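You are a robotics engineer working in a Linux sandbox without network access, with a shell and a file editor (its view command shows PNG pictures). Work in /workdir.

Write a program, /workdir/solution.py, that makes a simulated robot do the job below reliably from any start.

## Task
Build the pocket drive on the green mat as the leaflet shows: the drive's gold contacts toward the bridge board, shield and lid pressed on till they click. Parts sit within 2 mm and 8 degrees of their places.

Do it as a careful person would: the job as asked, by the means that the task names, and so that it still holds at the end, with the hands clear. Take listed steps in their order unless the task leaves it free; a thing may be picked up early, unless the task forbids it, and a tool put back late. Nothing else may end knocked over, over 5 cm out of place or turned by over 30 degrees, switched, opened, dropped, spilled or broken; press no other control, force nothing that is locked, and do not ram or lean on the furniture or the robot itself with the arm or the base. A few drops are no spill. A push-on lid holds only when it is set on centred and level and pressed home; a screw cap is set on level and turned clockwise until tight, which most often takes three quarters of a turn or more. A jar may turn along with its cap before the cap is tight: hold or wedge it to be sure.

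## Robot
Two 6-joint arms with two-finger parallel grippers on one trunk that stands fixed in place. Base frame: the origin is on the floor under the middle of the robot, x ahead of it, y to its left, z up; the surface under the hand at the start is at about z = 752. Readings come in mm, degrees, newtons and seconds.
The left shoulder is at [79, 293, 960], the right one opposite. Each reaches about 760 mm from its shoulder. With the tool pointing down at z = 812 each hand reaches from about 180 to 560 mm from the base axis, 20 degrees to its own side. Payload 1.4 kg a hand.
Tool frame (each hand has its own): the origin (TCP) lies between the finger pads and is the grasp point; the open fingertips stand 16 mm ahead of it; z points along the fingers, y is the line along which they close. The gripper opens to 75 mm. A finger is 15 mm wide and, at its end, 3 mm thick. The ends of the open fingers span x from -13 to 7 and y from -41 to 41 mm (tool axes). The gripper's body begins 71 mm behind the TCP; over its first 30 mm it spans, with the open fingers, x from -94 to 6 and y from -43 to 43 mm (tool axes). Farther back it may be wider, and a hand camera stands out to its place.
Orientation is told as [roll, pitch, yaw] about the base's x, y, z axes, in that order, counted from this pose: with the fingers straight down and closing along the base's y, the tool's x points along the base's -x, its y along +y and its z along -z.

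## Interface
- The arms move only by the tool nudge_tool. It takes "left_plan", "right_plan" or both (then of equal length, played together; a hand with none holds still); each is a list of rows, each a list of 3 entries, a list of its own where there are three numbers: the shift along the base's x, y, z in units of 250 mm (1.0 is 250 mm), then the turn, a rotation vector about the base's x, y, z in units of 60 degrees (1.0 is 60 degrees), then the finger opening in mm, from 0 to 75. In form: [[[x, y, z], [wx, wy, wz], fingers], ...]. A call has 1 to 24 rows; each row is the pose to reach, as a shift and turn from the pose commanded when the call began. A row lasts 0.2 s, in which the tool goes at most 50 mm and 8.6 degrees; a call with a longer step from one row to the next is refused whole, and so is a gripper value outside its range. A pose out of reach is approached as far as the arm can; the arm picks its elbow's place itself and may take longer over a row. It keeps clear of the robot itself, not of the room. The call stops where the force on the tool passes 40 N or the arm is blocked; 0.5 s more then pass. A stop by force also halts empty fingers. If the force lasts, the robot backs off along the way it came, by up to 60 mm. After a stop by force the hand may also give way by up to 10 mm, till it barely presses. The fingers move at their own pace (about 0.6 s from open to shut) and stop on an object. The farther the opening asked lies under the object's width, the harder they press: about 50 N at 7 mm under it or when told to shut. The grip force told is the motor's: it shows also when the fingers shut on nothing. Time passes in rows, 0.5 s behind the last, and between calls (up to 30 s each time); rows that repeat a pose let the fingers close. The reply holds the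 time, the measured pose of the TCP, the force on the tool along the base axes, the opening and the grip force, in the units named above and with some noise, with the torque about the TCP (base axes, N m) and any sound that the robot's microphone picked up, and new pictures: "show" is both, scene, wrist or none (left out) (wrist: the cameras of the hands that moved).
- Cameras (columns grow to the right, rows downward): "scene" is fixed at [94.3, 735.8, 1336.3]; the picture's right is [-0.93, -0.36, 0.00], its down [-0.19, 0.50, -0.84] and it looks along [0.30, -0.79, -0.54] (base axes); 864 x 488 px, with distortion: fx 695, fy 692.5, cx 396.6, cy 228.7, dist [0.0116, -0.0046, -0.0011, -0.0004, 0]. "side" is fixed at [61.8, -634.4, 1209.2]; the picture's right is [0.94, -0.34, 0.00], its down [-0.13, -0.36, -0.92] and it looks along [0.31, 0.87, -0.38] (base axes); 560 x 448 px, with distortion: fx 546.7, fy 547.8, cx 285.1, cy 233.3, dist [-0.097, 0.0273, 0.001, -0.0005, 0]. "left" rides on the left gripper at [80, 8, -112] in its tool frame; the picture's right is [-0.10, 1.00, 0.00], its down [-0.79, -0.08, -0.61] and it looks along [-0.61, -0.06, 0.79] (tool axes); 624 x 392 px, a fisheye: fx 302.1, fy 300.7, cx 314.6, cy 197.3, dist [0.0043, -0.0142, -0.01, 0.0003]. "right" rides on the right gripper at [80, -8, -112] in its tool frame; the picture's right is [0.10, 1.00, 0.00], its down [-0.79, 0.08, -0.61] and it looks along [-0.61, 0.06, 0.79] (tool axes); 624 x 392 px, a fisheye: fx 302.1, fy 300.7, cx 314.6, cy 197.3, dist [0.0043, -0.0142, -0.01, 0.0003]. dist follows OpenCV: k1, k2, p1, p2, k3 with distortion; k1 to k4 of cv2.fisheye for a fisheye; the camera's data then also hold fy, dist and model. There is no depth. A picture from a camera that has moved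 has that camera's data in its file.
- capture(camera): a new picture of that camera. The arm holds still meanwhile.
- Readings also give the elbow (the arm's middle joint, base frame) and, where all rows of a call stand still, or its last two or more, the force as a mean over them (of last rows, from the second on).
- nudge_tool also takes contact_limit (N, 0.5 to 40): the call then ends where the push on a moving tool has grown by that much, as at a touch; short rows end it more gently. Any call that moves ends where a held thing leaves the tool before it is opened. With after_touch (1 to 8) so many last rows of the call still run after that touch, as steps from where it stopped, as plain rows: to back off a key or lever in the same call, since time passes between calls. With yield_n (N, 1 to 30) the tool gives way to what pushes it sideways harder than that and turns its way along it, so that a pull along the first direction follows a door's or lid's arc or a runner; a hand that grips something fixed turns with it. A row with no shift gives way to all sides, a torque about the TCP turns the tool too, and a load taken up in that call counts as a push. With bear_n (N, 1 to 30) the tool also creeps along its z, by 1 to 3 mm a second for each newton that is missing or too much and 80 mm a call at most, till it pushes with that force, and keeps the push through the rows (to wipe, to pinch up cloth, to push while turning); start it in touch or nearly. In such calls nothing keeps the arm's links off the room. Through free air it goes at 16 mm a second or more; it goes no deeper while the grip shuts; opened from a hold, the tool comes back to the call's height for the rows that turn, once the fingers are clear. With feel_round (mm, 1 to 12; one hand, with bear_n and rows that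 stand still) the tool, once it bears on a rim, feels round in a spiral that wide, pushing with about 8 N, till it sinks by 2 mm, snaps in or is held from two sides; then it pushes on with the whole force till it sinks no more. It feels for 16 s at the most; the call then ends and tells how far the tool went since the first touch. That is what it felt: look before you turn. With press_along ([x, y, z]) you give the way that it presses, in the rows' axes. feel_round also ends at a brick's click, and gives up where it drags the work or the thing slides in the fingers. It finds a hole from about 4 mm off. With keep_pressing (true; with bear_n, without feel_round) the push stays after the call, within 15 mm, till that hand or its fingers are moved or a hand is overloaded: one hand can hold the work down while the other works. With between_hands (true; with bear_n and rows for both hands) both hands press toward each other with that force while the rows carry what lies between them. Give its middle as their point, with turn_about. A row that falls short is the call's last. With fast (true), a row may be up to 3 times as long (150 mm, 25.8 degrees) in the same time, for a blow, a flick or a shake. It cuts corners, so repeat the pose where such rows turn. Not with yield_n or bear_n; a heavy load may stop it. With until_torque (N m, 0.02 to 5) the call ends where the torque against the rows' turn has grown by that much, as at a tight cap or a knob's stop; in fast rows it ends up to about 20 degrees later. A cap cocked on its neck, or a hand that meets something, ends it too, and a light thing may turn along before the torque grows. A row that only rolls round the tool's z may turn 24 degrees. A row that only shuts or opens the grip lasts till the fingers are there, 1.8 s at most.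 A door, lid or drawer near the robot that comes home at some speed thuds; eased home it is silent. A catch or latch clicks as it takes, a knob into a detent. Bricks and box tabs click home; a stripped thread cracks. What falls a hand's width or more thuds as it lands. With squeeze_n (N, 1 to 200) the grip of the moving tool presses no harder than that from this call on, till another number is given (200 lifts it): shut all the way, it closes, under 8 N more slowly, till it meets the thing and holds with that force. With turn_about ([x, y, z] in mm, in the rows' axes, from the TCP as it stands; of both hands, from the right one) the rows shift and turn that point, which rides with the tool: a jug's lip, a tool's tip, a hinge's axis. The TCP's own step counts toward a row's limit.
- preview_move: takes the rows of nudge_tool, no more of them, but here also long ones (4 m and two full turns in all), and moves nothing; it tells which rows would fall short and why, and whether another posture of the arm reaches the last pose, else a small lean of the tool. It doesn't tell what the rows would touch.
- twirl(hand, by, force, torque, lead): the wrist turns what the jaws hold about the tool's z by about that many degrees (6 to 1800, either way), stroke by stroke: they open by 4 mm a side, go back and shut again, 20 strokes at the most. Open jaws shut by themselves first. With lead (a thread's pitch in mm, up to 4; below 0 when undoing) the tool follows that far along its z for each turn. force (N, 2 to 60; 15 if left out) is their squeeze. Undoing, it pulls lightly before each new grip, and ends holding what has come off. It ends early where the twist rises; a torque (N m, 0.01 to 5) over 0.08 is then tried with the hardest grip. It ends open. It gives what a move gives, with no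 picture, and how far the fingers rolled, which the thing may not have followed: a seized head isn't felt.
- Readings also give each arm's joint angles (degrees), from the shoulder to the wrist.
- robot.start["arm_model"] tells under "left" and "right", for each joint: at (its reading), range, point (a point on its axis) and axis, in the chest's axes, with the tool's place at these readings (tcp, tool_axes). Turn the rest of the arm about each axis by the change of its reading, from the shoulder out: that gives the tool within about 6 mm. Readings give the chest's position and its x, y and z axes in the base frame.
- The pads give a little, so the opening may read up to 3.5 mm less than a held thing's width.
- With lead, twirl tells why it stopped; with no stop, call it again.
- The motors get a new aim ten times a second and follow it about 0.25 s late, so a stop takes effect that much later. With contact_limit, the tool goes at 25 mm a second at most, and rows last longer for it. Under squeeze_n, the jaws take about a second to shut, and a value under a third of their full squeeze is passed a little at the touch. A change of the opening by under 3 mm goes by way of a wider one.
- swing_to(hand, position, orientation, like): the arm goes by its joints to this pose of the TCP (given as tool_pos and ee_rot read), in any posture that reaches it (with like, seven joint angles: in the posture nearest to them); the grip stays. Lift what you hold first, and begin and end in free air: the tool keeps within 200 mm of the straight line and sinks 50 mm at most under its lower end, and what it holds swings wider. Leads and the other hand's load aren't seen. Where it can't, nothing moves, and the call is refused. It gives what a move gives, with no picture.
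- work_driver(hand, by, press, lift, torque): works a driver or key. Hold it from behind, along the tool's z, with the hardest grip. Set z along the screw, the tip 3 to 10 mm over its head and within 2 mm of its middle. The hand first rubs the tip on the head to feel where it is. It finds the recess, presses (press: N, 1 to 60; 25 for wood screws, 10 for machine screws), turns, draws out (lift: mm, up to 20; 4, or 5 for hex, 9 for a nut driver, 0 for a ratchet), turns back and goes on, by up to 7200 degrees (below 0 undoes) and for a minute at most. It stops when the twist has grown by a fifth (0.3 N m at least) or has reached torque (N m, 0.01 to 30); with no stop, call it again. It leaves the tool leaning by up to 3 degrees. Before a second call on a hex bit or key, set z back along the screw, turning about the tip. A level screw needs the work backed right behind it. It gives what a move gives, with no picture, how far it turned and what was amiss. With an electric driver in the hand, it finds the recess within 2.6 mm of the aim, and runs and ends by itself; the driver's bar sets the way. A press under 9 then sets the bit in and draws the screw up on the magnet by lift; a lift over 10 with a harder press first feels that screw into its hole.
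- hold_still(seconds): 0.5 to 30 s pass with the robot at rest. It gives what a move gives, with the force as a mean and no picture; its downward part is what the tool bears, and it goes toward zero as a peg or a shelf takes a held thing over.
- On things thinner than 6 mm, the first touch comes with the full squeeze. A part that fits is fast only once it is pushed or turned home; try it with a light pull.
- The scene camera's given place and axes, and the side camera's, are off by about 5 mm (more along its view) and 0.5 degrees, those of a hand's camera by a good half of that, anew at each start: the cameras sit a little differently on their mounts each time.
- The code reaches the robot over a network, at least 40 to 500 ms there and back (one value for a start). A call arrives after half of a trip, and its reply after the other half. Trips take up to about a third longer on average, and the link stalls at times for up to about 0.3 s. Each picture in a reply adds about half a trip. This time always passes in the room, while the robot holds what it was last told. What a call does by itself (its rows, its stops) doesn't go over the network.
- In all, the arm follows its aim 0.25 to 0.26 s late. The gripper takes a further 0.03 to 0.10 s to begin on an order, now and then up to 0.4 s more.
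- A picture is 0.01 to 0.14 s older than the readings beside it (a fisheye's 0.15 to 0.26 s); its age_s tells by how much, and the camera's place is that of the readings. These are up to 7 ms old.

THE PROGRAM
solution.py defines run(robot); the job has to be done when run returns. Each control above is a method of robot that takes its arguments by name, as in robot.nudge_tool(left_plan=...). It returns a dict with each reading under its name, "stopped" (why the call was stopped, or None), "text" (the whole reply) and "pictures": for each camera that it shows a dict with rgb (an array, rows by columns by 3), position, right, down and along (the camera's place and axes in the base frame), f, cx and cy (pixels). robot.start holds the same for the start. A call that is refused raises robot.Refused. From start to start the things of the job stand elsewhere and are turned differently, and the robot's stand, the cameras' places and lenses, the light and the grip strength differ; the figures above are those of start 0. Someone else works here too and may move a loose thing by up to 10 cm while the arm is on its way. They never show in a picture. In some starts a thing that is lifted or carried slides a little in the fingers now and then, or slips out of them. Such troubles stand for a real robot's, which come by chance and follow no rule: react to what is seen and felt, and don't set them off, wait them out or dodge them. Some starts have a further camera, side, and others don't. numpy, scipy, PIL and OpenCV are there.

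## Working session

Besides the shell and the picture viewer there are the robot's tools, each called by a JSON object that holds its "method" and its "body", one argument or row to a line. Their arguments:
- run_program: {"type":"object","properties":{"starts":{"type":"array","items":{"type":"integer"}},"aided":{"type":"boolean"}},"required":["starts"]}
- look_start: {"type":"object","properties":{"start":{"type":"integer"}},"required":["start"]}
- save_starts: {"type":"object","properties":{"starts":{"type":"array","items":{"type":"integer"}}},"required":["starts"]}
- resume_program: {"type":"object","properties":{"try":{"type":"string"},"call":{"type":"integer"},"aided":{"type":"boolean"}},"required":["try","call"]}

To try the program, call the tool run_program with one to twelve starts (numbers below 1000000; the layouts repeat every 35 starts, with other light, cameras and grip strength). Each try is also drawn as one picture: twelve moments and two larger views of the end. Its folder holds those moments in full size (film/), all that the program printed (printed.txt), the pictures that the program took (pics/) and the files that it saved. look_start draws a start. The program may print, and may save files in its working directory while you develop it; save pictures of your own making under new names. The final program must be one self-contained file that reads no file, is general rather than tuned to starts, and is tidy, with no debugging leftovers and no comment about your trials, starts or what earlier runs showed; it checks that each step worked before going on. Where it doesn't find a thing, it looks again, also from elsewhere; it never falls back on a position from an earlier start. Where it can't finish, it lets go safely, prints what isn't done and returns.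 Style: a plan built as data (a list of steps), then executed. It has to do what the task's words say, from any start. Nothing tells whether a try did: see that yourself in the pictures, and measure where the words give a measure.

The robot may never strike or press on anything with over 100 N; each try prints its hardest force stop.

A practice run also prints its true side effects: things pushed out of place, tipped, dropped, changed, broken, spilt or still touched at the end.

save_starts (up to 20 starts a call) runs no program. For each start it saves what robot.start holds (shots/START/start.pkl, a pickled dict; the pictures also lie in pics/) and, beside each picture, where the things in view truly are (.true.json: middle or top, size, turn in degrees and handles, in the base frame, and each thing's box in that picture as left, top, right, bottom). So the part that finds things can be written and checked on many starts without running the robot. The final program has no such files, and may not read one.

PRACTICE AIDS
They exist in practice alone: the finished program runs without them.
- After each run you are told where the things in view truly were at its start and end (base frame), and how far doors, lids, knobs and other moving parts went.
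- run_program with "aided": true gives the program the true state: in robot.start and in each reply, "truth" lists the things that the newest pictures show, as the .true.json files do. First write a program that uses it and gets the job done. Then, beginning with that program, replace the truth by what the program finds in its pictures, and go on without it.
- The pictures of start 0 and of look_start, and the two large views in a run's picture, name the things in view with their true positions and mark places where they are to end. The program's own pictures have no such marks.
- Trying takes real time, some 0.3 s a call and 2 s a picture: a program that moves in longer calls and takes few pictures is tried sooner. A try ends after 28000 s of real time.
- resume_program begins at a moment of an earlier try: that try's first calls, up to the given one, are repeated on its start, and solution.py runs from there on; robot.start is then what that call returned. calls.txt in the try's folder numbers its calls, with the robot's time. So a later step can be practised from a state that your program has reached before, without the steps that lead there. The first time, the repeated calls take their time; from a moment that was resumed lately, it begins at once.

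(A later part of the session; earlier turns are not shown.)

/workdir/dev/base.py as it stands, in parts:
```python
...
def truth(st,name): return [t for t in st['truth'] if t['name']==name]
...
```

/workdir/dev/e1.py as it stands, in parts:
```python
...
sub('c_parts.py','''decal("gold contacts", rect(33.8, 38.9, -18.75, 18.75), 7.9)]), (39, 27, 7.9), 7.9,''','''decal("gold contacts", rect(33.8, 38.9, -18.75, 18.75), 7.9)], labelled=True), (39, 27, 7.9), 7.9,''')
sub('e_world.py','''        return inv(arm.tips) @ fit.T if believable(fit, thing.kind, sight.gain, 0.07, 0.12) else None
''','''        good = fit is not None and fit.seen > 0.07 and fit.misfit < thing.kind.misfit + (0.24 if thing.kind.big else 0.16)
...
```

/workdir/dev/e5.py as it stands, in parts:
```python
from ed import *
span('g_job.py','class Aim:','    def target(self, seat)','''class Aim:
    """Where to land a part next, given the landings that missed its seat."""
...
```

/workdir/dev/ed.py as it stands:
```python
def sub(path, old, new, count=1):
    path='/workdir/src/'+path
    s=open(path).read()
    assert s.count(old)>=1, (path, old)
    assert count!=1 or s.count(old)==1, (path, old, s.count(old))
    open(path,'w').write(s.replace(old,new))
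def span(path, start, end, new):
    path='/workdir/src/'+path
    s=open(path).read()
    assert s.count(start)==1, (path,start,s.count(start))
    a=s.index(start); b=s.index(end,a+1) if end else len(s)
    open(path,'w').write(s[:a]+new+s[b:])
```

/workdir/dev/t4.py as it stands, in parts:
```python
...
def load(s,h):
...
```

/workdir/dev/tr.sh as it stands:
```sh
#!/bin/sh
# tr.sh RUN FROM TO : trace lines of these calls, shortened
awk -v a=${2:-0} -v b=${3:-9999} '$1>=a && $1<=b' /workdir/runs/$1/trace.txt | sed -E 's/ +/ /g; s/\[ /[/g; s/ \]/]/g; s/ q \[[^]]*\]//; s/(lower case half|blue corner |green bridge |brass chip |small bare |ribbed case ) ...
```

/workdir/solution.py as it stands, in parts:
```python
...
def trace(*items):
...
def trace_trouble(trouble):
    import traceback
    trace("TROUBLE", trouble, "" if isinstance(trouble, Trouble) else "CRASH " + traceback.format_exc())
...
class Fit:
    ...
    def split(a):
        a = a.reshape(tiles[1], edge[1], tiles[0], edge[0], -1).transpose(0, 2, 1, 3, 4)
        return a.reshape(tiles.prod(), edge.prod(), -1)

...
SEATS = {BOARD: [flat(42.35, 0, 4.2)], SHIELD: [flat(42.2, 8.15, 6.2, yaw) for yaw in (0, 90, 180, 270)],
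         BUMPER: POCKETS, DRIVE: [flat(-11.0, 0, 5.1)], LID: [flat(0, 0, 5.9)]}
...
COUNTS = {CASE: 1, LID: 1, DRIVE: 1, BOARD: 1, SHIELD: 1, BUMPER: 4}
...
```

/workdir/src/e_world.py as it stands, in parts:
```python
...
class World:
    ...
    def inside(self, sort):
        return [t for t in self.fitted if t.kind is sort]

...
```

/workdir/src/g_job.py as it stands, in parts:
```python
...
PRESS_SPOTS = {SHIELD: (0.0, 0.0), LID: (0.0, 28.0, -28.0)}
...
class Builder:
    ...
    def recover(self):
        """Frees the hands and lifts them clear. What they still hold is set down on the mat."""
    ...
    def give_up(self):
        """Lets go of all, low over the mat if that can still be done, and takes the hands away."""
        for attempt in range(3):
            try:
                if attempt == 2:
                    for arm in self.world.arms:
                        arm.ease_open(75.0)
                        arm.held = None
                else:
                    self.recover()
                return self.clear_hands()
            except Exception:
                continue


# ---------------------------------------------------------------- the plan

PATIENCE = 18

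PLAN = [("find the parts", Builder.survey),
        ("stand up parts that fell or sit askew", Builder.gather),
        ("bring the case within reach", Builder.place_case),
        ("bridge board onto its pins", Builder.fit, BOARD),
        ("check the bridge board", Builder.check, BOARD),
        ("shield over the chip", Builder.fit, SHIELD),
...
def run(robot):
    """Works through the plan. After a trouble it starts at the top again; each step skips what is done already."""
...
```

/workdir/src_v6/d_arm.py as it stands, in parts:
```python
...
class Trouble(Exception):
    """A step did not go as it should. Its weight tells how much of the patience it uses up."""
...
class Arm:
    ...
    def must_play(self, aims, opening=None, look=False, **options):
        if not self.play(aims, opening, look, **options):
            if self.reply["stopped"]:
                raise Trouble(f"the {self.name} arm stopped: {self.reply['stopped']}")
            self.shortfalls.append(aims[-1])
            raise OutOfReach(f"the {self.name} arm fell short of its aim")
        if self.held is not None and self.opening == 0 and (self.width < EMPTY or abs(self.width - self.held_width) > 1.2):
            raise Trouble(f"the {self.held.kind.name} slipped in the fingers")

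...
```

{"method": "run_program", "body": {
  "starts": [194,195,196,197,198,200,201,202,203,204,205,206],
  "aided": true
}}

```text
start 194: the program ran to its end; ended at 613 s after 206 calls; force stops 0; side effects: none; picture: runs/032_start194/film.png
truly, at the start (base frame, mm): lower case half middle [386.0, -25.0, 758.0], turned 116.0 degrees; blue corner bumper middle [673.0, 206.0, 758.0], turned -128.0 degrees; blue corner bumper middle [434.0, 240.0, 758.0], turned -102.0 degrees; blue corner bumper middle [349.0, 66.0, 758.0], turned -12.0 degrees; blue corner bumper middle [478.0, -63.0, 758.0], turned 146.0 degrees; green bridge board middle [463.0, 136.0, 770.0], turned -77.0 degrees; small bare drive middle [531.0, 152.0, 770.0], turned -77.0 degrees; brass chip shield middle [414.0, 126.0, 769.0], turned -77.0 degrees; ribbed case lid middle [555.0, -34.0, 758.0], turned -106.0 degrees; head stack middle [425.0, 323.0, 773.0], turned -90.0 degrees; parts board middle [482.0, 141.0, 761.0], turned -77.0 degrees; blue magnet yoke middle [425.0, 386.0, 769.0], turned -90.0 degrees; parts board middle [425.0, 370.0, 764.0], turned -90.0 degrees; silver magnet yoke middle [425.0, 428.0, 771.0], turned -90.0 degrees; donor board middle [415.0, -335.0, 770.0], turned -90.0 degrees; board rest middle [415.0, -335.0, 759.0], turned -90.0 degrees
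truly, at the end (base frame, mm): lower case half middle [386.0, -25.0, 758.0], turned 116.0 degrees; blue corner bumper middle [428.0, -56.0, 761.0], turned -64.0 degrees; blue corner bumper middle [396.0, 7.0, 761.0], turned 26.0 degrees; blue corner bumper middle [355.0, -14.0, 761.0], turned 116.0 degrees; blue corner bumper middle [386.0, -77.0, 761.0], turned -154.0 degrees; green bridge board middle [367.0, 13.0, 761.0], turned 116.0 degrees; small bare drive middle [392.0, -35.0, 762.0], turned 116.0 degrees; brass chip shield middle [360.0, 9.0, 761.0], turned -64.0 degrees; ribbed case lid middle [386.0, -25.0, 764.0], turned 116.0 degrees; donor board middle [415.0, -335.0, 770.0], turned -90.0 degrees; brass thumb screw middle [390.0, -480.0, 773.0], turned -90.0 degrees; blue magnet yoke middle [425.0, 386.0, 769.0], turned -90.0 degrees; head stack middle [425.0, 323.0, 773.0], turned -90.0 degrees; silver magnet yoke middle [425.0, 428.0, 771.0], turned -90.0 degrees; board rest middle [415.0, -335.0, 759.0], turned -90.0 degrees; parts board middle [425.0, 370.0, 764.0], turned -90.0 degrees
The pocket drive is built.

start 195: the program ran to its end; ended at 1309 s after 402 calls; force stops 1, the hardest at 40 N; side effects: none; picture: runs/032_start195/film.png
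truly, at the start (base frame, mm): lower case half middle [240.0, -208.0, 758.0], turned -108.0 degrees; blue corner bumper middle [363.0, -152.0, 758.0], turned 4.0 degrees; blue corner bumper middle [483.0, -155.0, 758.0], turned 42.0 degrees; blue corner bumper middle [212.0, -92.0, 758.0], turned -108.0 degrees; blue corner bumper middle [404.0, -154.0, 758.0], turned 101.0 degrees; green bridge board middle [391.0, 17.0, 770.0], turned -79.0 degrees; small bare drive middle [459.0, 31.0, 770.0], turned -79.0 degrees; brass chip shield middle [342.0, 9.0, 769.0], turned -79.0 degrees; ribbed case lid middle [404.0, -249.0, 758.0], turned -83.0 degrees; parts board middle [410.0, 22.0, 761.0], turned -79.0 degrees; donor board middle [265.0, -435.0, 770.0], turned -90.0 degrees; board rest middle [265.0, -435.0, 759.0], turned -90.0 degrees; head stack middle [275.0, 223.0, 773.0], turned -90.0 degrees; burnt board middle [450.0, -430.0, 756.0], turned -90.0 degrees; parts board middle [275.0, 270.0, 764.0], turned -90.0 degrees; blue magnet yoke middle [275.0, 286.0, 769.0], turned -90.0 degrees
truly, at the end (base frame, mm): lower case half middle [260.0, -178.0, 758.0], turned -112.0 degrees; blue corner bumper middle [272.0, -210.0, 761.0], turned -112.0 degrees; blue corner bumper middle [298.0, -144.0, 761.0], turned -21.0 degrees; blue corner bumper middle [229.0, -192.0, 761.0], turned 158.0 degrees; blue corner bumper middle [255.0, -127.0, 761.0], turned 68.0 degrees; green bridge board middle [243.0, -218.0, 761.0], turned -112.0 degrees; small bare drive middle [264.0, -169.0, 762.0], turned -112.0 degrees; brass chip shield middle [251.0, -221.0, 761.0], turned 158.0 degrees; ribbed case lid middle [260.0, -178.0, 764.0], turned -112.0 degrees; silver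 magnet yoke middle [275.0, 328.0, 771.0], turned -90.0 degrees; donor board middle [265.0, -435.0, 770.0], turned -90.0 degrees; board rest middle [265.0, -435.0, 759.0], turned -90.0 degrees; blue magnet yoke middle [275.0, 286.0, 769.0], turned -90.0 degrees; white air filter middle [250.0, 450.0, 760.0], turned -100.0 degrees; parts board middle [275.0, 270.0, 764.0], turned -90.0 degrees; head stack middle [275.0, 223.0, 773.0], turned -90.0 degrees
bring the case within reach: the right arm stopped: stopped in row 10 (right hand): the held thing left the tool; the co
shield over the chip: the chip shield slipped in the fingers
stand up parts that fell or sit askew: the right arm stopped: stopped in row 8 (right hand): the held thing left the too
shield over the chip: the chip shield cannot be held at the right height
bumper 2 into its pocket: the right arm stopped: stopped in row 14 (right hand): the held thing left the tool; the comma
bumper 4 into its pocket: the right arm stopped: stopped in row 14 (right hand): the held thing left the tool; the comma
stand up parts that fell or sit askew: the right arm stopped: stopped in row 6 (right hand): the held thing left the too
bumper 4 into its pocket: the right arm stopped: stopped in row 9 (right hand): the force on the tool passed its limit a
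The pocket drive is built.

start 196: the program ran to its end; ended at 609 s after 198 calls; force stops 0; side effects: none; picture: runs/032_start196/film.png
truly, at the start (base frame, mm): lower case half middle [615.0, 129.0, 758.0], turned 86.0 degrees; blue corner bumper middle [462.0, -18.0, 758.0], turned 169.0 degrees; blue corner bumper middle [525.0, 103.0, 758.0], turned 177.0 degrees; blue corner bumper middle [413.0, -38.0, 758.0], turned -174.0 degrees; blue corner bumper middle [467.0, 83.0, 758.0], turned -170.0 degrees; green bridge board middle [557.0, 263.0, 770.0], turned -94.0 degrees; small bare drive middle [627.0, 260.0, 770.0], turned -94.0 degrees; brass chip shield middle [507.0, 267.0, 769.0], turned -94.0 degrees; ribbed case lid middle [535.0, -120.0, 758.0], turned 45.0 degrees; donor board middle [415.0, -235.0, 770.0], turned -90.0 degrees; board rest middle [415.0, -235.0, 759.0], turned -90.0 degrees; brass thumb screw middle [390.0, -380.0, 773.0], turned -90.0 degrees; screw rest middle [390.0, -380.0, 759.0], turned -90.0 degrees; head stack middle [425.0, 423.0, 773.0], turned -90.0 degrees; burnt board middle [600.0, -230.0, 756.0], turned -90.0 degrees; parts board middle [577.0, 263.0, 761.0], turned -94.0 degrees
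truly, at the end (base frame, mm): lower case half middle [397.0, 46.0, 758.0], turned -30.0 degrees; blue corner bumper middle [430.0, 53.0, 761.0], turned -30.0 degrees; blue corner bumper middle [368.0, 89.0, 761.0], turned 61.0 degrees; blue corner bumper middle [406.0, 13.0, 761.0], turned -120.0 degrees; blue corner bumper middle [345.0, 49.0, 761.0], turned 150.0 degrees; green bridge board middle [434.0, 24.0, 761.0], turned -30.0 degrees; small bare drive middle [388.0, 51.0, 762.0], turned -30.0 degrees; brass chip shield middle [438.0, 31.0, 761.0], turned -30.0 degrees; ribbed case lid middle [397.0, 46.0, 764.0], turned -30.0 degrees; brass thumb screw middle [390.0, -380.0, 773.0], turned -90.0 degrees; screw rest middle [390.0, -380.0, 759.0], turned -90.0 degrees; head stack middle [425.0, 423.0, 773.0], turned -90.0 degrees; blue magnet yoke middle [425.0, 486.0, 769.0], turned -90.0 degrees; parts board middle [425.0, 470.0, 764.0], turned -90.0 degrees; donor board middle [415.0, -235.0, 770.0], turned -90.0 degrees; silver magnet yoke middle [425.0, 528.0, 771.0], turned -90.0 degrees
The pocket drive is built.

start 197: the program ran to its end; ended at 645 s after 216 calls; force stops 0; side effects: none; picture: runs/032_start197/film.png
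truly, at the start (base frame, mm): lower case half middle [603.0, -140.0, 758.0], turned 96.0 degrees; blue corner bumper middle [541.0, -155.0, 758.0], turned 23.0 degrees; blue corner bumper middle [299.0, -92.0, 758.0], turned 164.0 degrees; blue corner bumper middle [549.0, 103.0, 758.0], turned 81.0 degrees; blue corner bumper middle [569.0, -42.0, 758.0], turned 118.0 degrees; green bridge board middle [359.0, 91.0, 770.0], turned -96.0 degrees; small bare drive middle [428.0, 84.0, 770.0], turned -96.0 degrees; brass chip shield middle [309.0, 97.0, 769.0], turned -96.0 degrees; ribbed case lid middle [435.0, -87.0, 758.0], turned -155.0 degrees; parts board middle [379.0, 90.0, 761.0], turned -96.0 degrees; head stack middle [375.0, 323.0, 773.0], turned -90.0 degrees; donor board middle [365.0, -335.0, 770.0], turned -90.0 degrees; board rest middle [365.0, -335.0, 759.0], turned -90.0 degrees; parts board middle [375.0, 370.0, 764.0], turned -90.0 degrees; blue magnet yoke middle [375.0, 386.0, 769.0], turned -90.0 degrees; silver magnet yoke middle [375.0, 428.0, 771.0], turned -90.0 degrees
truly, at the end (base frame, mm): lower case half middle [459.0, -204.0, 758.0], turned 180.0 degrees; blue corner bumper middle [505.0, -227.0, 761.0], turned -91.0 degrees; blue corner bumper middle [505.0, -181.0, 761.0], turned 0.0 degrees; blue corner bumper middle [435.0, -227.0, 761.0], turned 180.0 degrees; blue corner bumper middle [435.0, -180.0, 761.0], turned 90.0 degrees; green bridge board middle [416.0, -204.0, 761.0], turned -180.0 degrees; small bare drive middle [470.0, -203.0, 762.0], turned 180.0 degrees; brass chip shield middle [417.0, -212.0, 761.0], turned -90.0 degrees; ribbed case lid middle [459.0, -204.0, 764.0], turned 180.0 degrees; blue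 magnet yoke middle [375.0, 386.0, 769.0], turned -90.0 degrees; donor board middle [365.0, -335.0, 770.0], turned -90.0 degrees; head stack middle [375.0, 323.0, 773.0], turned -90.0 degrees; silver magnet yoke middle [375.0, 428.0, 771.0], turned -90.0 degrees; brass thumb screw middle [340.0, -480.0, 773.0], turned -90.0 degrees; parts board middle [375.0, 370.0, 764.0], turned -90.0 degrees; board rest middle [365.0, -335.0, 759.0], turned -90.0 degrees
bring the case within reach: the case slipped in the fingers
shield over the chip: the right arm stopped: stopped in row 19 (right hand): the held thing left the tool; the commanded
The pocket drive is built.

start 198: the program ran to its end; ended at 519 s after 155 calls; force stops 0; side effects: none; picture: runs/032_start198/film.png
truly, at the start (base frame, mm): lower case half middle [426.0, -101.0, 758.0], turned 14.0 degrees; blue corner bumper middle [529.0, -203.0, 758.0], turned -99.0 degrees; blue corner bumper middle [273.0, -132.0, 758.0], turned -165.0 degrees; blue corner bumper middle [325.0, -55.0, 758.0], turned -61.0 degrees; blue corner bumper middle [354.0, 163.0, 758.0], turned -22.0 degrees; green bridge board middle [377.0, 69.0, 770.0], turned -85.0 degrees; small bare drive middle [446.0, 76.0, 770.0], turned -85.0 degrees; brass chip shield middle [327.0, 64.0, 769.0], turned -85.0 degrees; ribbed case lid middle [383.0, -241.0, 758.0], turned 90.0 degrees; parts board middle [397.0, 71.0, 761.0], turned -85.0 degrees; head stack middle [325.0, 273.0, 773.0], turned -90.0 degrees; parts board middle [325.0, 320.0, 764.0], turned -90.0 degrees; blue magnet yoke middle [325.0, 336.0, 769.0], turned -90.0 degrees; donor board middle [315.0, -385.0, 770.0], turned -90.0 degrees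; board rest middle [315.0, -385.0, 759.0], turned -90.0 degrees; silver magnet yoke middle [325.0, 378.0, 771.0], turned -90.0 degrees
truly, at the end (base frame, mm): lower case half middle [426.0, -101.0, 758.0], turned 13.0 degrees; blue corner bumper middle [386.0, -134.0, 761.0], turned -164.0 degrees; blue corner bumper middle [455.0, -118.0, 761.0], turned -77.0 degrees; blue corner bumper middle [444.0, -72.0, 761.0], turned 14.0 degrees; blue corner bumper middle [376.0, -89.0, 761.0], turned 103.0 degrees; green bridge board middle [468.0, -91.0, 761.0], turned 14.0 degrees; small bare drive middle [415.0, -103.0, 762.0], turned 13.0 degrees; brass chip shield middle [465.0, -84.0, 761.0], turned 14.0 degrees; ribbed case lid middle [426.0, -101.0, 765.0], turned 13.0 degrees; donor board middle [315.0, -385.0, 770.0], turned -90.0 degrees; silver magnet yoke middle [325.0, 378.0, 771.0], turned -90.0 degrees; blue magnet yoke middle [325.0, 336.0, 769.0], turned -90.0 degrees; board rest middle [315.0, -385.0, 759.0], turned -90.0 degrees; parts board middle [325.0, 320.0, 764.0], turned -90.0 degrees; head stack middle [325.0, 273.0, 773.0], turned -90.0 degrees; white air filter middle [300.0, 500.0, 760.0], turned -100.0 degrees
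The pocket drive is built.

start 200: the program ran to its end; ended at 484 s after 154 calls; force stops 0; side effects: none; picture: runs/032_start200/film.png
truly, at the start (base frame, mm): lower case half middle [493.0, -21.0, 758.0], turned -67.0 degrees; blue corner bumper middle [395.0, -100.0, 758.0], turned -15.0 degrees; blue corner bumper middle [378.0, 240.0, 758.0], turned 116.0 degrees; blue corner bumper middle [343.0, 31.0, 758.0], turned -26.0 degrees; blue corner bumper middle [379.0, 120.0, 758.0], turned 74.0 degrees; green bridge board middle [513.0, 204.0, 770.0], turned -103.0 degrees; small bare drive middle [581.0, 189.0, 770.0], turned -103.0 degrees; brass chip shield middle [464.0, 215.0, 769.0], turned -103.0 degrees; ribbed case lid middle [535.0, -136.0, 758.0], turned -174.0 degrees; head stack middle [375.0, 373.0, 773.0], turned -90.0 degrees; parts board middle [533.0, 200.0, 761.0], turned -103.0 degrees; parts board middle [375.0, 420.0, 764.0], turned -90.0 degrees; blue magnet yoke middle [375.0, 436.0, 769.0], turned -90.0 degrees; silver magnet yoke middle [375.0, 478.0, 771.0], turned -90.0 degrees; donor board middle [365.0, -285.0, 770.0], turned -90.0 degrees; clear service cover middle [545.0, 420.0, 773.0], turned -90.0 degrees
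truly, at the end (base frame, mm): lower case half middle [418.0, 39.0, 758.0], turned -60.0 degrees; blue corner bumper middle [375.0, 67.0, 761.0], turned 120.0 degrees; blue corner bumper middle [411.0, 6.0, 761.0], turned -150.0 degrees; blue corner bumper middle [416.0, 90.0, 761.0], turned 30.0 degrees; blue corner bumper middle [451.0, 29.0, 761.0], turned -60.0 degrees; green bridge board middle [440.0, 1.0, 761.0], turned -60.0 degrees; small bare drive middle [413.0, 48.0, 762.0], turned -59.0 degrees; brass chip shield middle [447.0, 6.0, 761.0], turned -60.0 degrees; ribbed case lid middle [418.0, 39.0, 764.0], turned -60.0 degrees; brass thumb screw middle [340.0, -430.0, 773.0], turned -90.0 degrees; head stack middle [375.0, 373.0, 773.0], turned -90.0 degrees; screw rest middle [340.0, -430.0, 759.0], turned -90.0 degrees; blue magnet yoke middle [375.0, 436.0, 769.0], turned -90.0 degrees; donor board middle [365.0, -285.0, 770.0], turned -90.0 degrees; parts board middle [375.0, 420.0, 764.0], turned -90.0 degrees; silver magnet yoke middle [375.0, 478.0, 771.0], turned -90.0 degrees
The pocket drive is built.

start 201: the program ran to its end; ended at 898 s after 275 calls; force stops 0; side effects: none; picture: runs/032_start201/film.png
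truly, at the start (base frame, mm): lower case half middle [563.0, -3.0, 758.0], turned 29.0 degrees; blue corner bumper middle [340.0, -29.0, 758.0], turned -3.0 degrees; blue corner bumper middle [352.0, 4.0, 758.0], turned 117.0 degrees; blue corner bumper middle [329.0, 85.0, 758.0], turned -90.0 degrees; blue corner bumper middle [580.0, -89.0, 758.0], turned -151.0 degrees; green bridge board middle [452.0, 194.0, 770.0], turned -80.0 degrees; small bare drive middle [521.0, 207.0, 770.0], turned -80.0 degrees; brass chip shield middle [402.0, 186.0, 769.0], turned -80.0 degrees; ribbed case lid middle [393.0, -176.0, 758.0], turned 159.0 degrees; donor board middle [365.0, -285.0, 770.0], turned -90.0 degrees; parts board middle [471.0, 198.0, 761.0], turned -80.0 degrees; board rest middle [365.0, -285.0, 759.0], turned -90.0 degrees; head stack middle [375.0, 373.0, 773.0], turned -90.0 degrees; brass thumb screw middle [340.0, -430.0, 773.0], turned -90.0 degrees; burnt board middle [550.0, -280.0, 756.0], turned -90.0 degrees; screw rest middle [340.0, -430.0, 759.0], turned -90.0 degrees
truly, at the end (base frame, mm): lower case half middle [421.0, 40.0, 758.0], turned -29.0 degrees; blue corner bumper middle [453.0, 48.0, 761.0], turned -30.0 degrees; blue corner bumper middle [369.0, 41.0, 761.0], turned 150.0 degrees; blue corner bumper middle [391.0, 82.0, 761.0], turned 61.0 degrees; blue corner bumper middle [431.0, 8.0, 761.0], turned -118.0 degrees; green bridge board middle [458.0, 18.0, 761.0], turned -29.0 degrees; small bare drive middle [411.0, 45.0, 762.0], turned -29.0 degrees; brass chip shield middle [462.0, 26.0, 761.0], turned -28.0 degrees; ribbed case lid middle [421.0, 40.0, 764.0], turned -29.0 degrees; brass thumb screw middle [340.0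, -430.0, 773.0], turned -90.0 degrees; head stack middle [375.0, 373.0, 773.0], turned -90.0 degrees; blue magnet yoke middle [375.0, 436.0, 769.0], turned -90.0 degrees; screw rest middle [340.0, -430.0, 759.0], turned -90.0 degrees; donor board middle [365.0, -285.0, 770.0], turned -90.0 degrees; parts board middle [375.0, 420.0, 764.0], turned -90.0 degrees; silver magnet yoke middle [375.0, 478.0, 771.0], turned -90.0 degrees
bumper 4 into its pocket: the right arm stopped: stopped in row 10 (right hand): the held thing left the tool; the comma
lid on: the right arm stopped: stopped in row 9 (right hand): the held thing left the tool; the commanded pose is now th
The pocket drive is built.

start 202: the program ran to its end; ended at 620 s after 201 calls; force stops 0; side effects: none; picture: runs/032_start202/film.png
truly, at the start (base frame, mm): lower case half middle [396.0, 23.0, 758.0], turned 78.0 degrees; blue corner bumper middle [540.0, -246.0, 758.0], turned 148.0 degrees; blue corner bumper middle [557.0, -207.0, 758.0], turned -124.0 degrees; blue corner bumper middle [513.0, -118.0, 758.0], turned 117.0 degrees; blue corner bumper middle [457.0, -146.0, 758.0], turned -115.0 degrees; green bridge board middle [558.0, -2.0, 770.0], turned -61.0 degrees; small bare drive middle [619.0, 33.0, 770.0], turned -61.0 degrees; brass chip shield middle [514.0, -25.0, 769.0], turned -61.0 degrees; ribbed case lid middle [466.0, -245.0, 758.0], turned 105.0 degrees; white air filter middle [400.0, 450.0, 760.0], turned -100.0 degrees; silver magnet yoke middle [425.0, 328.0, 771.0], turned -90.0 degrees; blue magnet yoke middle [425.0, 286.0, 769.0], turned -90.0 degrees; parts board middle [425.0, 270.0, 764.0], turned -90.0 degrees; head stack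 middle [425.0, 223.0, 773.0], turned -90.0 degrees; donor board middle [415.0, -435.0, 770.0], turned -90.0 degrees; board rest middle [415.0, -435.0, 759.0], turned -90.0 degrees
truly, at the end (base frame, mm): lower case half middle [394.0, 23.0, 758.0], turned 77.0 degrees; blue corner bumper middle [361.0, -16.0, 761.0], turned 167.0 degrees; blue corner bumper middle [422.0, 42.0, 761.0], turned -13.0 degrees; blue corner bumper middle [377.0, 52.0, 761.0], turned 77.0 degrees; blue corner bumper middle [406.0, -27.0, 761.0], turned -103.0 degrees; green bridge board middle [403.0, 65.0, 761.0], turned 77.0 degrees; small bare drive middle [391.0, 13.0, 762.0], turned 77.0 degrees; brass chip shield middle [395.0, 66.0, 761.0], turned 168.0 degrees; ribbed case lid middle [394.0, 23.0, 764.0], turned 77.0 degrees; donor board middle [415.0, -435.0, 770.0], turned -90.0 degrees; white air filter middle [400.0, 450.0, 760.0], turned -100.0 degrees; silver magnet yoke middle [425.0, 328.0, 771.0], turned -90.0 degrees; board rest middle [415.0, -435.0, 759.0], turned -90.0 degrees; blue magnet yoke middle [425.0, 286.0, 769.0], turned -90.0 degrees; parts board middle [425.0, 270.0, 764.0], turned -90.0 degrees; head stack middle [425.0, 223.0, 773.0], turned -90.0 degrees
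The pocket drive is built.

start 203: the program ran to its end; ended at 523 s after 168 calls; force stops 0; side effects: none; picture: runs/032_start203/film.png
truly, at the start (base frame, mm): lower case half middle [331.0, -99.0, 758.0], turned -99.0 degrees; blue corner bumper middle [302.0, 6.0, 758.0], turned 178.0 degrees; blue corner bumper middle [516.0, -53.0, 758.0], turned 18.0 degrees; blue corner bumper middle [331.0, -204.0, 758.0], turned 58.0 degrees; blue corner bumper middle [455.0, -86.0, 758.0], turned -167.0 degrees; green bridge board middle [417.0, 82.0, 770.0], turned -107.0 degrees; small bare drive middle [485.0, 62.0, 770.0], turned -107.0 degrees; brass chip shield middle [370.0, 97.0, 769.0], turned -107.0 degrees; ribbed case lid middle [446.0, -184.0, 758.0], turned 54.0 degrees; donor board middle [315.0, -385.0, 770.0], turned -90.0 degrees; board rest middle [315.0, -385.0, 759.0], turned -90.0 degrees; parts board middle [437.0, 77.0, 761.0], turned -107.0 degrees; head stack middle [325.0, 273.0, 773.0], turned -90.0 degrees; burnt board middle [500.0, -380.0, 756.0], turned -90.0 degrees; brass thumb screw middle [290.0, -530.0, 773.0], turned -90.0 degrees; parts board middle [325.0, 320.0, 764.0], turned -90.0 degrees
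truly, at the end (base frame, mm): lower case half middle [351.0, -59.0, 758.0], turned 30.0 degrees; blue corner bumper middle [300.0, -62.0, 761.0], turned 119.0 degrees; blue corner bumper middle [384.0, -67.0, 761.0], turned -60.0 degrees; blue corner bumper middle [361.0, -27.0, 761.0], turned 30.0 degrees; blue corner bumper middle [323.0, -102.0, 761.0], turned -150.0 degrees; green bridge board middle [389.0, -37.0, 761.0], turned 30.0 degrees; small bare drive middle [342.0, -64.0, 762.0], turned 30.0 degrees; brass chip shield middle [384.0, -31.0, 761.0], turned -150.0 degrees; ribbed case lid middle [351.0, -59.0, 764.0], turned 30.0 degrees; donor board middle [315.0, -385.0, 770.0], turned -90.0 degrees; silver magnet yoke middle [325.0, 378.0, 771.0], turned -90.0 degrees; blue magnet yoke middle [325.0, 336.0, 769.0], turned -90.0 degrees; board rest middle [315.0, -385.0, 759.0], turned -90.0 degrees; parts board middle [325.0, 320.0, 764.0], turned -90.0 degrees; head stack middle [325.0, 273.0, 773.0], turned -90.0 degrees; brass thumb screw middle [290.0, -530.0, 773.0], turned -90.0 degrees
The pocket drive is built.

start 204: the program ran to its end; ended at 476 s after 159 calls; force stops 0; side effects: none; picture: runs/032_start204/film.png
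truly, at the start (base frame, mm): lower case half middle [440.0, 114.0, 758.0], turned 124.0 degrees; blue corner bumper middle [331.0, 300.0, 758.0], turned 120.0 degrees; blue corner bumper middle [453.0, 339.0, 758.0], turned 173.0 degrees; blue corner bumper middle [344.0, 11.0, 758.0], turned 96.0 degrees; blue corner bumper middle [393.0, -64.0, 758.0], turned 111.0 degrees; green bridge board middle [447.0, 258.0, 770.0], turned -91.0 degrees; small bare drive middle [517.0, 258.0, 770.0], turned -91.0 degrees; brass chip shield middle [397.0, 260.0, 769.0], turned -91.0 degrees; ribbed case lid middle [551.0, -65.0, 758.0], turned -86.0 degrees; head stack middle [375.0, 423.0, 773.0], turned -90.0 degrees; parts board middle [467.0, 259.0, 761.0], turned -91.0 degrees; donor board middle [365.0, -235.0, 770.0], turned -90.0 degrees; board rest middle [365.0, -235.0, 759.0], turned -90.0 degrees; parts board middle [375.0, 470.0, 764.0], turned -90.0 degrees; blue magnet yoke middle [375.0, 486.0, 769.0], turned -90.0 degrees; silver magnet yoke middle [375.0, 528.0, 771.0], turned -90.0 degrees
truly, at the end (base frame, mm): lower case half middle [440.0, 113.0, 758.0], turned 124.0 degrees; blue corner bumper middle [446.0, 146.0, 761.0], turned 34.0 degrees; blue corner bumper middle [447.0, 62.0, 761.0], turned -146.0 degrees; blue corner bumper middle [407.0, 120.0, 761.0], turned 124.0 degrees; blue corner bumper middle [485.0, 88.0, 761.0], turned -55.0 degrees; green bridge board middle [416.0, 148.0, 761.0], turned 124.0 degrees; small bare drive middle [446.0, 104.0, 762.0], turned 124.0 degrees; brass chip shield middle [409.0, 143.0, 761.0], turned -146.0 degrees; ribbed case lid middle [440.0, 113.0, 764.0], turned 124.0 degrees; brass thumb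 screw middle [340.0, -380.0, 773.0], turned -90.0 degrees; head stack middle [375.0, 423.0, 773.0], turned -90.0 degrees; screw rest middle [340.0, -380.0, 759.0], turned -90.0 degrees; blue magnet yoke middle [375.0, 486.0, 769.0], turned -90.0 degrees; parts board middle [375.0, 470.0, 764.0], turned -90.0 degrees; donor board middle [365.0, -235.0, 770.0], turned -90.0 degrees; silver magnet yoke middle [375.0, 528.0, 771.0], turned -90.0 degrees
The pocket drive is built.

start 205: the program ran to its end; ended at 550 s after 174 calls; force stops 0; side effects: none; picture: runs/032_start205/film.png
truly, at the start (base frame, mm): lower case half middle [451.0, 26.0, 758.0], turned 43.0 degrees; blue corner bumper middle [536.0, 61.0, 758.0], turned 87.0 degrees; blue corner bumper middle [406.0, -166.0, 758.0], turned 125.0 degrees; blue corner bumper middle [422.0, -74.0, 758.0], turned -117.0 degrees; blue corner bumper middle [442.0, -127.0, 758.0], turned -45.0 degrees; green bridge board middle [265.0, 178.0, 770.0], turned -82.0 degrees; small bare drive middle [334.0, 189.0, 770.0], turned -82.0 degrees; brass chip shield middle [215.0, 171.0, 769.0], turned -82.0 degrees; ribbed case lid middle [307.0, -56.0, 758.0], turned 80.0 degrees; blue magnet yoke middle [275.0, 436.0, 769.0], turned -90.0 degrees; silver magnet yoke middle [275.0, 478.0, 771.0], turned -90.0 degrees; donor board middle [265.0, -285.0, 770.0], turned -90.0 degrees; head stack middle [275.0, 373.0, 773.0], turned -90.0 degrees; board rest middle [265.0, -285.0, 759.0], turned -90.0 degrees; parts board middle [275.0, 420.0, 764.0], turned -90.0 degrees; burnt board middle [450.0, -280.0, 756.0], turned -90.0 degrees
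truly, at the end (base frame, mm): lower case half middle [383.0, 43.0, 758.0], turned -30.0 degrees; blue corner bumper middle [393.0, 11.0, 761.0], turned -120.0 degrees; blue corner bumper middle [416.0, 51.0, 761.0], turned -30.0 degrees; blue corner bumper middle [355.0, 86.0, 761.0], turned 60.0 degrees; blue corner bumper middle [332.0, 46.0, 761.0], turned 150.0 degrees; green bridge board middle [421.0, 22.0, 761.0], turned -30.0 degrees; small bare drive middle [374.0, 48.0, 762.0], turned -30.0 degrees; brass chip shield middle [424.0, 29.0, 761.0], turned -31.0 degrees; ribbed case lid middle [383.0, 44.0, 765.0], turned -30.0 degrees; head stack middle [275.0, 373.0, 773.0], turned -90.0 degrees; brass thumb screw middle [240.0, -430.0, 773.0], turned -90.0 degrees; blue magnet yoke middle [275.0, 436.0, 769.0], turned -90.0 degrees; parts board middle [275.0, 420.0, 764.0], turned -90.0 degrees; silver magnet yoke middle [275.0, 478.0, 771.0], turned -90.0 degrees; donor board middle [265.0, -285.0, 770.0], turned -90.0 degrees; screw rest middle [240.0, -430.0, 759.0], turned -90.0 degrees
The pocket drive is built.

start 206: the program ran to its end; ended at 524 s after 179 calls; force stops 0; side effects: none; picture: runs/032_start206/film.png
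truly, at the start (base frame, mm): lower case half middle [272.0, -28.0, 758.0], turned 74.0 degrees; blue corner bumper middle [313.0, 115.0, 758.0], turned -178.0 degrees; blue corner bumper middle [414.0, 32.0, 758.0], turned -96.0 degrees; blue corner bumper middle [262.0, 61.0, 758.0], turned -29.0 degrees; blue corner bumper middle [462.0, 20.0, 758.0], turned -113.0 degrees; green bridge board middle [427.0, 143.0, 770.0], turned -78.0 degrees; small bare drive middle [495.0, 158.0, 770.0], turned -78.0 degrees; brass chip shield middle [378.0, 133.0, 769.0], turned -78.0 degrees; ribbed case lid middle [445.0, -95.0, 758.0], turned -46.0 degrees; parts board middle [446.0, 148.0, 761.0], turned -78.0 degrees; head stack middle [325.0, 373.0, 773.0], turned -90.0 degrees; donor board middle [315.0, -285.0, 770.0], turned -90.0 degrees; parts board middle [325.0, 420.0, 764.0], turned -90.0 degrees; blue magnet yoke middle [325.0, 436.0, 769.0], turned -90.0 degrees; board rest middle [315.0, -285.0, 759.0], turned -90.0 degrees; clear service cover middle [495.0, 420.0, 773.0], turned -90.0 degrees
truly, at the end (base frame, mm): lower case half middle [301.0, -30.0, 758.0], turned -148.0 degrees; blue corner bumper middle [268.0, -23.0, 761.0], turned 122.0 degrees; blue corner bumper middle [353.0, -25.0, 761.0], turned -58.0 degrees; blue corner bumper middle [293.0, -62.0, 761.0], turned -148.0 degrees; blue corner bumper middle [328.0, 14.0, 761.0], turned 32.0 degrees; green bridge board middle [265.0, -53.0, 761.0], turned -148.0 degrees; small bare drive middle [310.0, -24.0, 762.0], turned -148.0 degrees; brass chip shield middle [270.0, -59.0, 761.0], turned -148.0 degrees; ribbed case lid middle [301.0, -30.0, 764.0], turned -148.0 degrees; brass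 thumb screw middle [290.0, -430.0, 773.0], turned -90.0 degrees; head stack middle [325.0, 373.0, 773.0], turned -90.0 degrees; blue magnet yoke middle [325.0, 436.0, 769.0], turned -90.0 degrees; screw rest middle [290.0, -430.0, 759.0], turned -90.0 degrees; parts board middle [325.0, 420.0, 764.0], turned -90.0 degrees; donor board middle [315.0, -285.0, 770.0], turned -90.0 degrees; silver magnet yoke middle [325.0, 478.0, 771.0], turned -90.0 degrees
bring the case within reach: the left arm stopped: stopped in row 24 (left hand): the held thing left the tool; the comm
The pocket drive is built.
```

```bash
cd /workdir; V='view|tips|update|found|=====' W=175 dev/tr.sh 032_start195 0 999 | grep -B12 -A2 "TROUBLE.*force on the tool" | head -30; V='view|tips|update|found|=====|truth' W=140 dev/tr.sh 032_start195 0 999 | grep -B4 "TROUBLE.*left the tool" | grep -E " \. [lr] |held|TROUBLE" | cut -c1-120
```

```text
325 . r 1074.10 [232.7 -29.9 759.1 -60.] miss [0.5 -0.5 -0.6] F [-0.7 -0.1 2.8] w 1.10 32.80 
325 gripped [-0.09 -0.17 -0.26 0.15 0.2 -0.22] 1.10 2.05
326 . r 1075.40 [233.1 -29.8 772.5 -60.] miss [1. -0.4 -1.1] F [-0.7 -0.1 -0.8] w 1.10 32.80 PIC 
326 held bumper [-0.23 -0.12 0. -0. 0. 0.44] 0.25 0.66
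327 . r 1079.00 [261.7 -173.9 778.5 -21.9] miss [-2.2 0.2 1.2] F [-0.9 0.4 1.5] w 1.10 32.60 PIC 
327 held bumper [-0.45 -0.05 -0. 0. 0. 0.05] 0.25 0.65
328 . r 1081.80 [265.2 -174.6 759.7 -22.1] miss [0.2 -0.2 2.4] F [1.6 -2. 14.4] w 1.10 33.10 PIC 
329 . r 1083.00 [264.9 -174.5 759.5 -22.1] miss [-0.1 -0.1 4.2] F [4.5 -3.4 19.7] w 1.10 33.30 PIC 
329 touch pressing 3.41 grip off by -2.08
329 held bumper [0.55 0.18 -0. 0. 0. -0.23] 0.22 0.64
330 . r 1086.20 [229.1 -198.5 766.4 -21.3] miss [-1.9 -0.2 1.5] F [0. -0.7 0.9] w 1.10 33.10 PIC 
331 . r 1089.30 [230.4 -199.1 760.9 -21.3] miss [-1.4 -0.7 4.7] F [0.1 -0.2 1.7] w 1.10 29.90 PIC stopped in row 9 (right hand): the force on the tool passed its limit at 40 N
331 TROUBLE the right arm stopped: stopped in row 9 (right hand): the force on the tool passed its limit at 40 N (the readings are from after the stop); the commanded pose is 
332 . r 1091.10 [230.6 -199. 760.8 -21.3] miss [0.2 0.1 -0.1] F [0.9 -1.2 3.] w 1.10 29.40 stops so far: 1, the hardest at 40 N
333 . r 1092.20 [230.8 -198.9 790.8 -21.3] miss [0.7 0.1 -1.1] F [-0.7 -0.5 -1.1] w 1.10 29.60 stops so far: 1, the hardest at 40 N
13 . r 67.00 [240. -208. 768. 71.9] miss [0.4 0.4 -0.3] F [0.5 1.3 -1.7] w 63.30 26.20 PIC 
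13 held case [0.35 -0.04 0.77 0.46 0.17 -0.17] 0.31 0.91
14 . r 70.40 [291.1 -125.9 793.8 59.8] miss [1.3 -1.5 17.9] F [-0.5 0. 0.1] w 29.30 0.00 PIC stopped in row 10 (right ha
14 TROUBLE the right arm stopped: stopped in row 10 (right hand): the held thing left the tool; the commanded pose is no
62 . r 217.10 [262.4 -172.4 771.9 67.6] miss [-0.7 0.2 -1.9] F [0. 0.4 -0.7] w 13.30 31.60 PIC 
62 held chip shield [1.21 0.04 -0. -0. -0. 0.02] 0.50 0.55
63 . r 219.50 [309.4 -128.7 825.2 60.3] miss [-95.6 -37.1 46.3] F [-2.1 -1.3 0.4] w 0.00 0.10 PIC stopped in row 8 (righ
63 TROUBLE the right arm stopped: stopped in row 8 (right hand): the held thing left the tool; the commanded pose is now
172 . r 537.00 [406.6 -147. 769.5 11.1] miss [1.1 -0.2 -3.3] F [-0.3 0.5 -1.] w 0.90 53.80 PIC 
172 held bumper [0.2 -0.46 -0. -0. -0. -0.36] 0.33 0.67
173 . r 541.50 [269.2 -163.6 775.5 -21.5] miss [-0.3 -0.8 -1.4] F [0.9 0.2 0.3] w 0.00 41.90 PIC stopped in row 14 (righ
173 TROUBLE the right arm stopped: stopped in row 14 (right hand): the held thing left the tool; the commanded pose is n
241 . r 774.20 [200. -94.7 771.9 -17.] miss [-1.5 -0.5 -1.2] F [-0.2 0. -2.7] w 1.10 32.90 PIC 
241 held bumper [-0.2 1.55 0. -0. -0. -0.14] 0.60 0.16
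242 . r 778.90 [234.1 -61. 782.1 -59.9] miss [-1.3 0.5 1.4] F [-1.4 -0.6 0.] w 0.20 41.80 PIC stopped in row 14 (right h
242 TROUBLE the right arm stopped: stopped in row 14 (right hand): the held thing left the tool; the commanded pose is n
270 held bumper [-0.84 -0. 0. -0. 0. -0.07] 0.23 0.43
271 . r 874.50 [247.5 -53.2 777.8 119.9] miss [0.7 -0.1 -0.2] F [0.1 -0.3 0.6] w 12.50 26.70 PIC 
271 held bumper [-0.61 0.02 -0. -0. 0. -0.31] 0.13 0.43
272 . r 877.00 [244. -49.7 759.3 120.] miss [-2.5 3.5 5.2] F [0.3 0.5 0.3] w 0.00 0.10 stopped in row 6 (right hand): th
272 TROUBLE the right arm stopped: stopped in row 6 (right hand): the held thing left the tool; the commanded pose is no
```

```bash
cd /workdir; cp -r src src_v7; python dev/tidy.py /workdir/solution.py; python -m pyflakes solution.py 2>/dev/null | head; grep -nE "open\(|pickle|truth|trace|print\(|import " solution.py | grep -v ease_open | head -30; grep -nE "^\s*#" solution.py | cut -c1-150; cat dev/tidy.py | head -40
```

```text
unused: []
2542 lines; longest 125 ; over 125: 0 ; trace left: 0
2:import copy
3:import dataclasses
4:import functools
5:import itertools
6:import math
7:import re
8:from dataclasses import dataclass
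10:import cv2
11:import numpy as np
12:from scipy.linalg import block_diag
13:from scipy.spatial.transform import Rotation
351:        white = np.linalg.cholesky(inv(scatter + np.eye(3) * (1 + 0.03 * np.trace(scatter)))).astype(np.float32)
1293:    def footprint(self, place, half, margin=0.0):
1301:            free |= self.footprint(mover.place, mover.kind.half, 12)
1303:            free &= ~self.footprint(place, half, 2)
1423:        reach = 2 * sight.view.focal[0] * math.sqrt(np.trace(doubt[:3, :3])) / norm(T[:3, 3])
1499:        """Takes a guess for the truth. The thing stays upset unless it stands upright on the mat or on its rest."""
1531:            self.green[self.footprint(thing.place, thing.kind.half, 10)] = 1.0
2535:            print("The pocket drive is built.")
2538:            print(f"{PLAN[number][0]}: {trouble}"[:120])
2541:    print("Not done: " + "; ".join(name for name, *_ in PLAN[number:-1]))
18:# ---------------------------------------------------------------- poses (4 x 4, mm and degrees)
79:# ---------------------------------------------------------------- pictures and model fitting
317:    # Each pixel moves with the point of the uppermost face around it.
414:# ---------------------------------------------------------------- the parts (origin: middle of the foot, +x: board end)
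589:# The ways in which a part that fell may come to lie.
598:# Where each sort of part may sit in the case, and how far above its seat it first meets what guides it.
603:# The black tray on which the drive, the bridge board and the shield come: its plate and rests, in the drive's frame.
695:# ---------------------------------------------------------------- one arm
702:# Points of the hand, and the least x at which they keep clear of the beam that carries the arms.
708:# What the readings may hide: joint zeros, sag that goes with posture, play, camera mount, and the arm's own mount.
714:# The posture in which the readings tell the fingertips' place best.
1016:# ---------------------------------------------------------------- what is known of the table
1205:    # -------- the filter
1272:    # -------- the mat and what stands on it
1341:    # -------- pictures
1527:    # -------- parts in the hand and in the case
1582:# ---------------------------------------------------------------- choosing arms, grips and places
1589:# The lower edges of the fingers' roots, the gripper's body and the camera, in the hand's frame.
1595:# The lid and the drive go in one end first. Their ways, as (shift outward, height, lean) of that end's edge:
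1923:# ---------------------------------------------------------------- handling
1932:# How far a fitted part may seem to be from its seat: sideways, upward at its highest corner, and in yaw.
1969:    # -------- moving and looking
2135:    # -------- taking up and putting down
2218:    # -------- fitting
2354:    # -------- the steps of the plan
2470:    # -------- when something went wrong
2506:# ---------------------------------------------------------------- the plan
"""Writes the program without its tracing to the given file, and lists names that are not used."""
import ast, glob, sys, re, collections
text = "".join(open(f).read() for f in sorted(glob.glob('/workdir/src/[a-z]_*.py')) if 'a_trace' not in f)
lines = text.split("\n")
for node in ast.walk(ast.parse(text)):
    if isinstance(node, ast.Expr) and isinstance(node.value, ast.Call) and getattr(node.value.func, 'id', '').startswith('trace'):
        for i in range(node.lineno - 1, node.end_lineno): lines[i] = None
text = "\n".join(l for l in lines if l is not None)
text = re.sub(r"\n+(# -{40,} )", r"\n\n\n\1", text)
tree = ast.parse(text)
open(sys.argv[1], 'w').write(text)
used = collections.Counter()
defined = set()
for node in ast.walk(tree):
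    if isinstance(node, ast.Name):
        (defined.add(node.id) if isinstance(node.ctx, ast.Store) else used.update([node.id]))
    elif isinstance(node, ast.Attribute):
        (defined.add(node.attr) if isinstance(node.ctx, ast.Store) else used.update([node.attr]))
    elif isinstance(node, (ast.FunctionDef, ast.ClassDef)): defined.add(node.name)
    elif isinstance(node, ast.alias): defined.add(node.asname or node.name)
print("unused:", sorted(n for n in defined if not used[n] and not n.startswith('__') and n not in ('_', 'run')))
for f in ast.walk(tree):
    if isinstance(f, ast.FunctionDef):
        loads = {n.id for n in ast.walk(f) if isinstance(n, ast.Name) and isinstance(n.ctx, ast.Load)}
        names = {n.id for n in ast.walk(f) if isinstance(n, ast.Name) and isinstance(n.ctx, ast.Store)} | {a.arg for a in f.args.args}
        if names - loads - {'_'}: print("unused in", f.name, names - loads - {'_'})
print(len(text.split("\n")), "lines; longest", max(map(len, text.split("\n"))), "; over 125:", sum(len(l) > 125 for l in text.split("\n")), "; trace left:", len(re.findall(r"(?<!np\.)trace", text)))
```

```bash
cd /workdir/dev; cat > e6.py <<'EOF'
from ed import *
sub('e_world.py','"""Takes a guess for the truth. The thing stays','"""Accepts a guess. The thing stays')
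sub('g_job.py','''            except Exception:
                continue

''','''            except Exception:
                continue

    def undone(self):
        """In words, what the pocket drive still lacks."""
        world = self.world
        lacking = [f"{COUNTS[kind] - len(world.inside(kind))} of {COUNTS[kind]} {kind.name} not fitted"
                   for kind in SEATS if len(world.inside(kind)) < COUNTS[kind]]
        return lacking + [f"{t.kind.name} not pressed home" for t in world.fitted if t.kind in PRESS_SPOTS and not t.clicked]

''')
sub('g_job.py','''    print("Not done: " + "; ".join(name for name, *_ in PLAN[number:-1]))''','''    print("Not done: " + "; ".join([PLAN[number][0], *builder.undone()]))''')
sub('g_job.py','''print(f"{PLAN[number][0]}: {trouble}"[:120])''','''print(f"{PLAN[number][0]}: {trouble}")''')
sub('d_arm.py','''raise Trouble(f"the {self.name} arm stopped: {self.reply['stopped']}")''','''raise Trouble(f"the {self.name} arm {self.reply['stopped'].split(';')[0]}")''')
EOF
python e6.py; cd ..; python dev/tidy.py /workdir/solution.py; python - <<'EOF'
import pickle,glob,importlib.util
spec=importlib.util.spec_from_file_location('s','/workdir/solution.py'); s=importlib.util.module_from_spec(spec); 
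import sys; sys.modules['s']=s; spec.loader.exec_module(s)
p=sorted(glob.glob('/workdir/shots/*/start.pkl'))[0]
class R:
    class Refused(Exception): pass
    start=pickle.load(open(p,'rb'))
    def nudge_tool(self,**k): raise R.Refused("refused")
import io,contextlib
o=io.StringIO()
with contextlib.redirect_stdout(o): s.run(R())
print("\n".join(o.getvalue().splitlines()[-2:]))
EOF
tail -32 solution.py
```

```text
unused: []
unused in run {'name'}
2549 lines; longest 125 ; over 125: 0 ; trace left: 0
find the parts: refused
Not done: find the parts; 1 of 1 bridge board not fitted; 1 of 1 chip shield not fitted; 4 of 4 bumper not fitted; 1 of 1 drive not fitted; 1 of 1 lid not fitted
PLAN = [("find the parts", Builder.survey),
        ("stand up parts that fell or sit askew", Builder.gather),
        ("bring the case within reach", Builder.place_case),
        ("bridge board onto its pins", Builder.fit, BOARD),
        ("check the bridge board", Builder.check, BOARD),
        ("shield over the chip", Builder.fit, SHIELD),
        ("press the shield till it clicks", Builder.press, SHIELD),
        *[(f"bumper {count} into its pocket", Builder.fit, BUMPER, count) for count in (1, 2, 3, 4)],
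        ("check the bumpers", Builder.check, BOARD, BUMPER),
        ("drive between the bumpers, contacts toward the board", Builder.fit, DRIVE),
        ("check the drive", Builder.check, DRIVE),
        ("lid on", Builder.fit, LID),
        ("press the lid till it clicks", Builder.press, LID),
        ("hands clear", Builder.clear_hands)]


def run(robot):
    """Works through the plan. After a trouble it starts at the top again; each step skips what is done already."""
    builder, number, patience = Builder(robot), 0, PATIENCE
    while patience > 0:
        try:
            if patience < PATIENCE:
                builder.recover()
            for number, (name, action, *arguments) in enumerate(PLAN):
                action(builder, *arguments)
            print("The pocket drive is built.")
            return
        except Exception as trouble:
            print(f"{PLAN[number][0]}: {trouble}")
            patience -= getattr(trouble, "weight", 1)
    builder.give_up()
    print("Not done: " + "; ".join([PLAN[number][0], *builder.undone()]))
```

```bash
cd /workdir/dev; cat > e7.py <<'EOF'
from ed import *
span('g_job.py','def run(robot):',None,'''def run(robot):
    """Works through the plan. After a trouble it starts at the top again; each step skips what is done already.

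    Troubles use up the patience, and each further part that is fitted renews it.
    """
    builder, step, patience, most_fitted = Builder(robot), PLAN[0][0], PATIENCE, 0
    while patience > 0:
        try:
            if patience < PATIENCE:
                builder.recover()
            for step, action, *arguments in PLAN:
                trace("=====", step)
                action(builder, *arguments)
            print("The pocket drive is built.")
            return
        except Exception as trouble:
            trace_trouble(trouble)
            print(f"{step}: {trouble}")
            if len(builder.world.fitted) > most_fitted:
                most_fitted, patience = len(builder.world.fitted), PATIENCE
            patience -= getattr(trouble, "weight", 1)
    builder.give_up()
    print("Not done: " + "; ".join([step, *builder.undone()]))
''')
EOF
python e7.py; cd ..; python dev/tidy.py /workdir/solution.py; md5sum solution.py; cp -r src src_v8
cat > dev/endcheck.py <<'EOF'
"""endcheck.py FILE : FILE holds 'truly, at the end' lines; prints the worst offsets from the seats in the case's frame."""
import re, sys, math
SEAT={'green bridge board':[(42.35+0.6,0,0)],'small bare drive':[(-11,0,0)],'ribbed case lid':[(0,0,0)],
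      'brass chip shield':[(42.2,8.15,a) for a in (0,90,180,270)],'blue corner bumper':[(24,23,0),(-46,23,90),(-46,-23,180),(24,-23,270)]}
for line in open(sys.argv[1]):
    items=[(n.strip(),*map(float,v)) for n,*v in re.findall(r"([a-z ]+) middle \[([-\d.]+), ([-\d.]+), ([-\d.]+)\], turned ([-\d.]+)",line)]
    if not items: continue
    c=[i for i in items if i[0]=='lower case half'][0]; a=math.radians(c[4]); out=[]
    for n,x,y,z,t in items:
        if n in SEAT:
            u,v=(x-c[1])*math.cos(a)+(y-c[2])*math.sin(a),-(x-c[1])*math.sin(a)+(y-c[2])*math.cos(a)
            out.append(min((math.hypot(u-s[0],v-s[1])+abs((t-c[4]-s[2]+180)%360-180)/100,abs((t-c[4]-s[2]+180)%360-180)) for s in SEAT[n]))
    print(line[:4],len(out),'parts, worst %.1f mm, %.0f deg'%(max(o[0] for o in out),max(o[1] for o in out)))
EOF
```

```text
unused: []
2554 lines; longest 125 ; over 125: 0 ; trace left: 0
7d2fe0857d6985de725db8400c0ca362  solution.py
```

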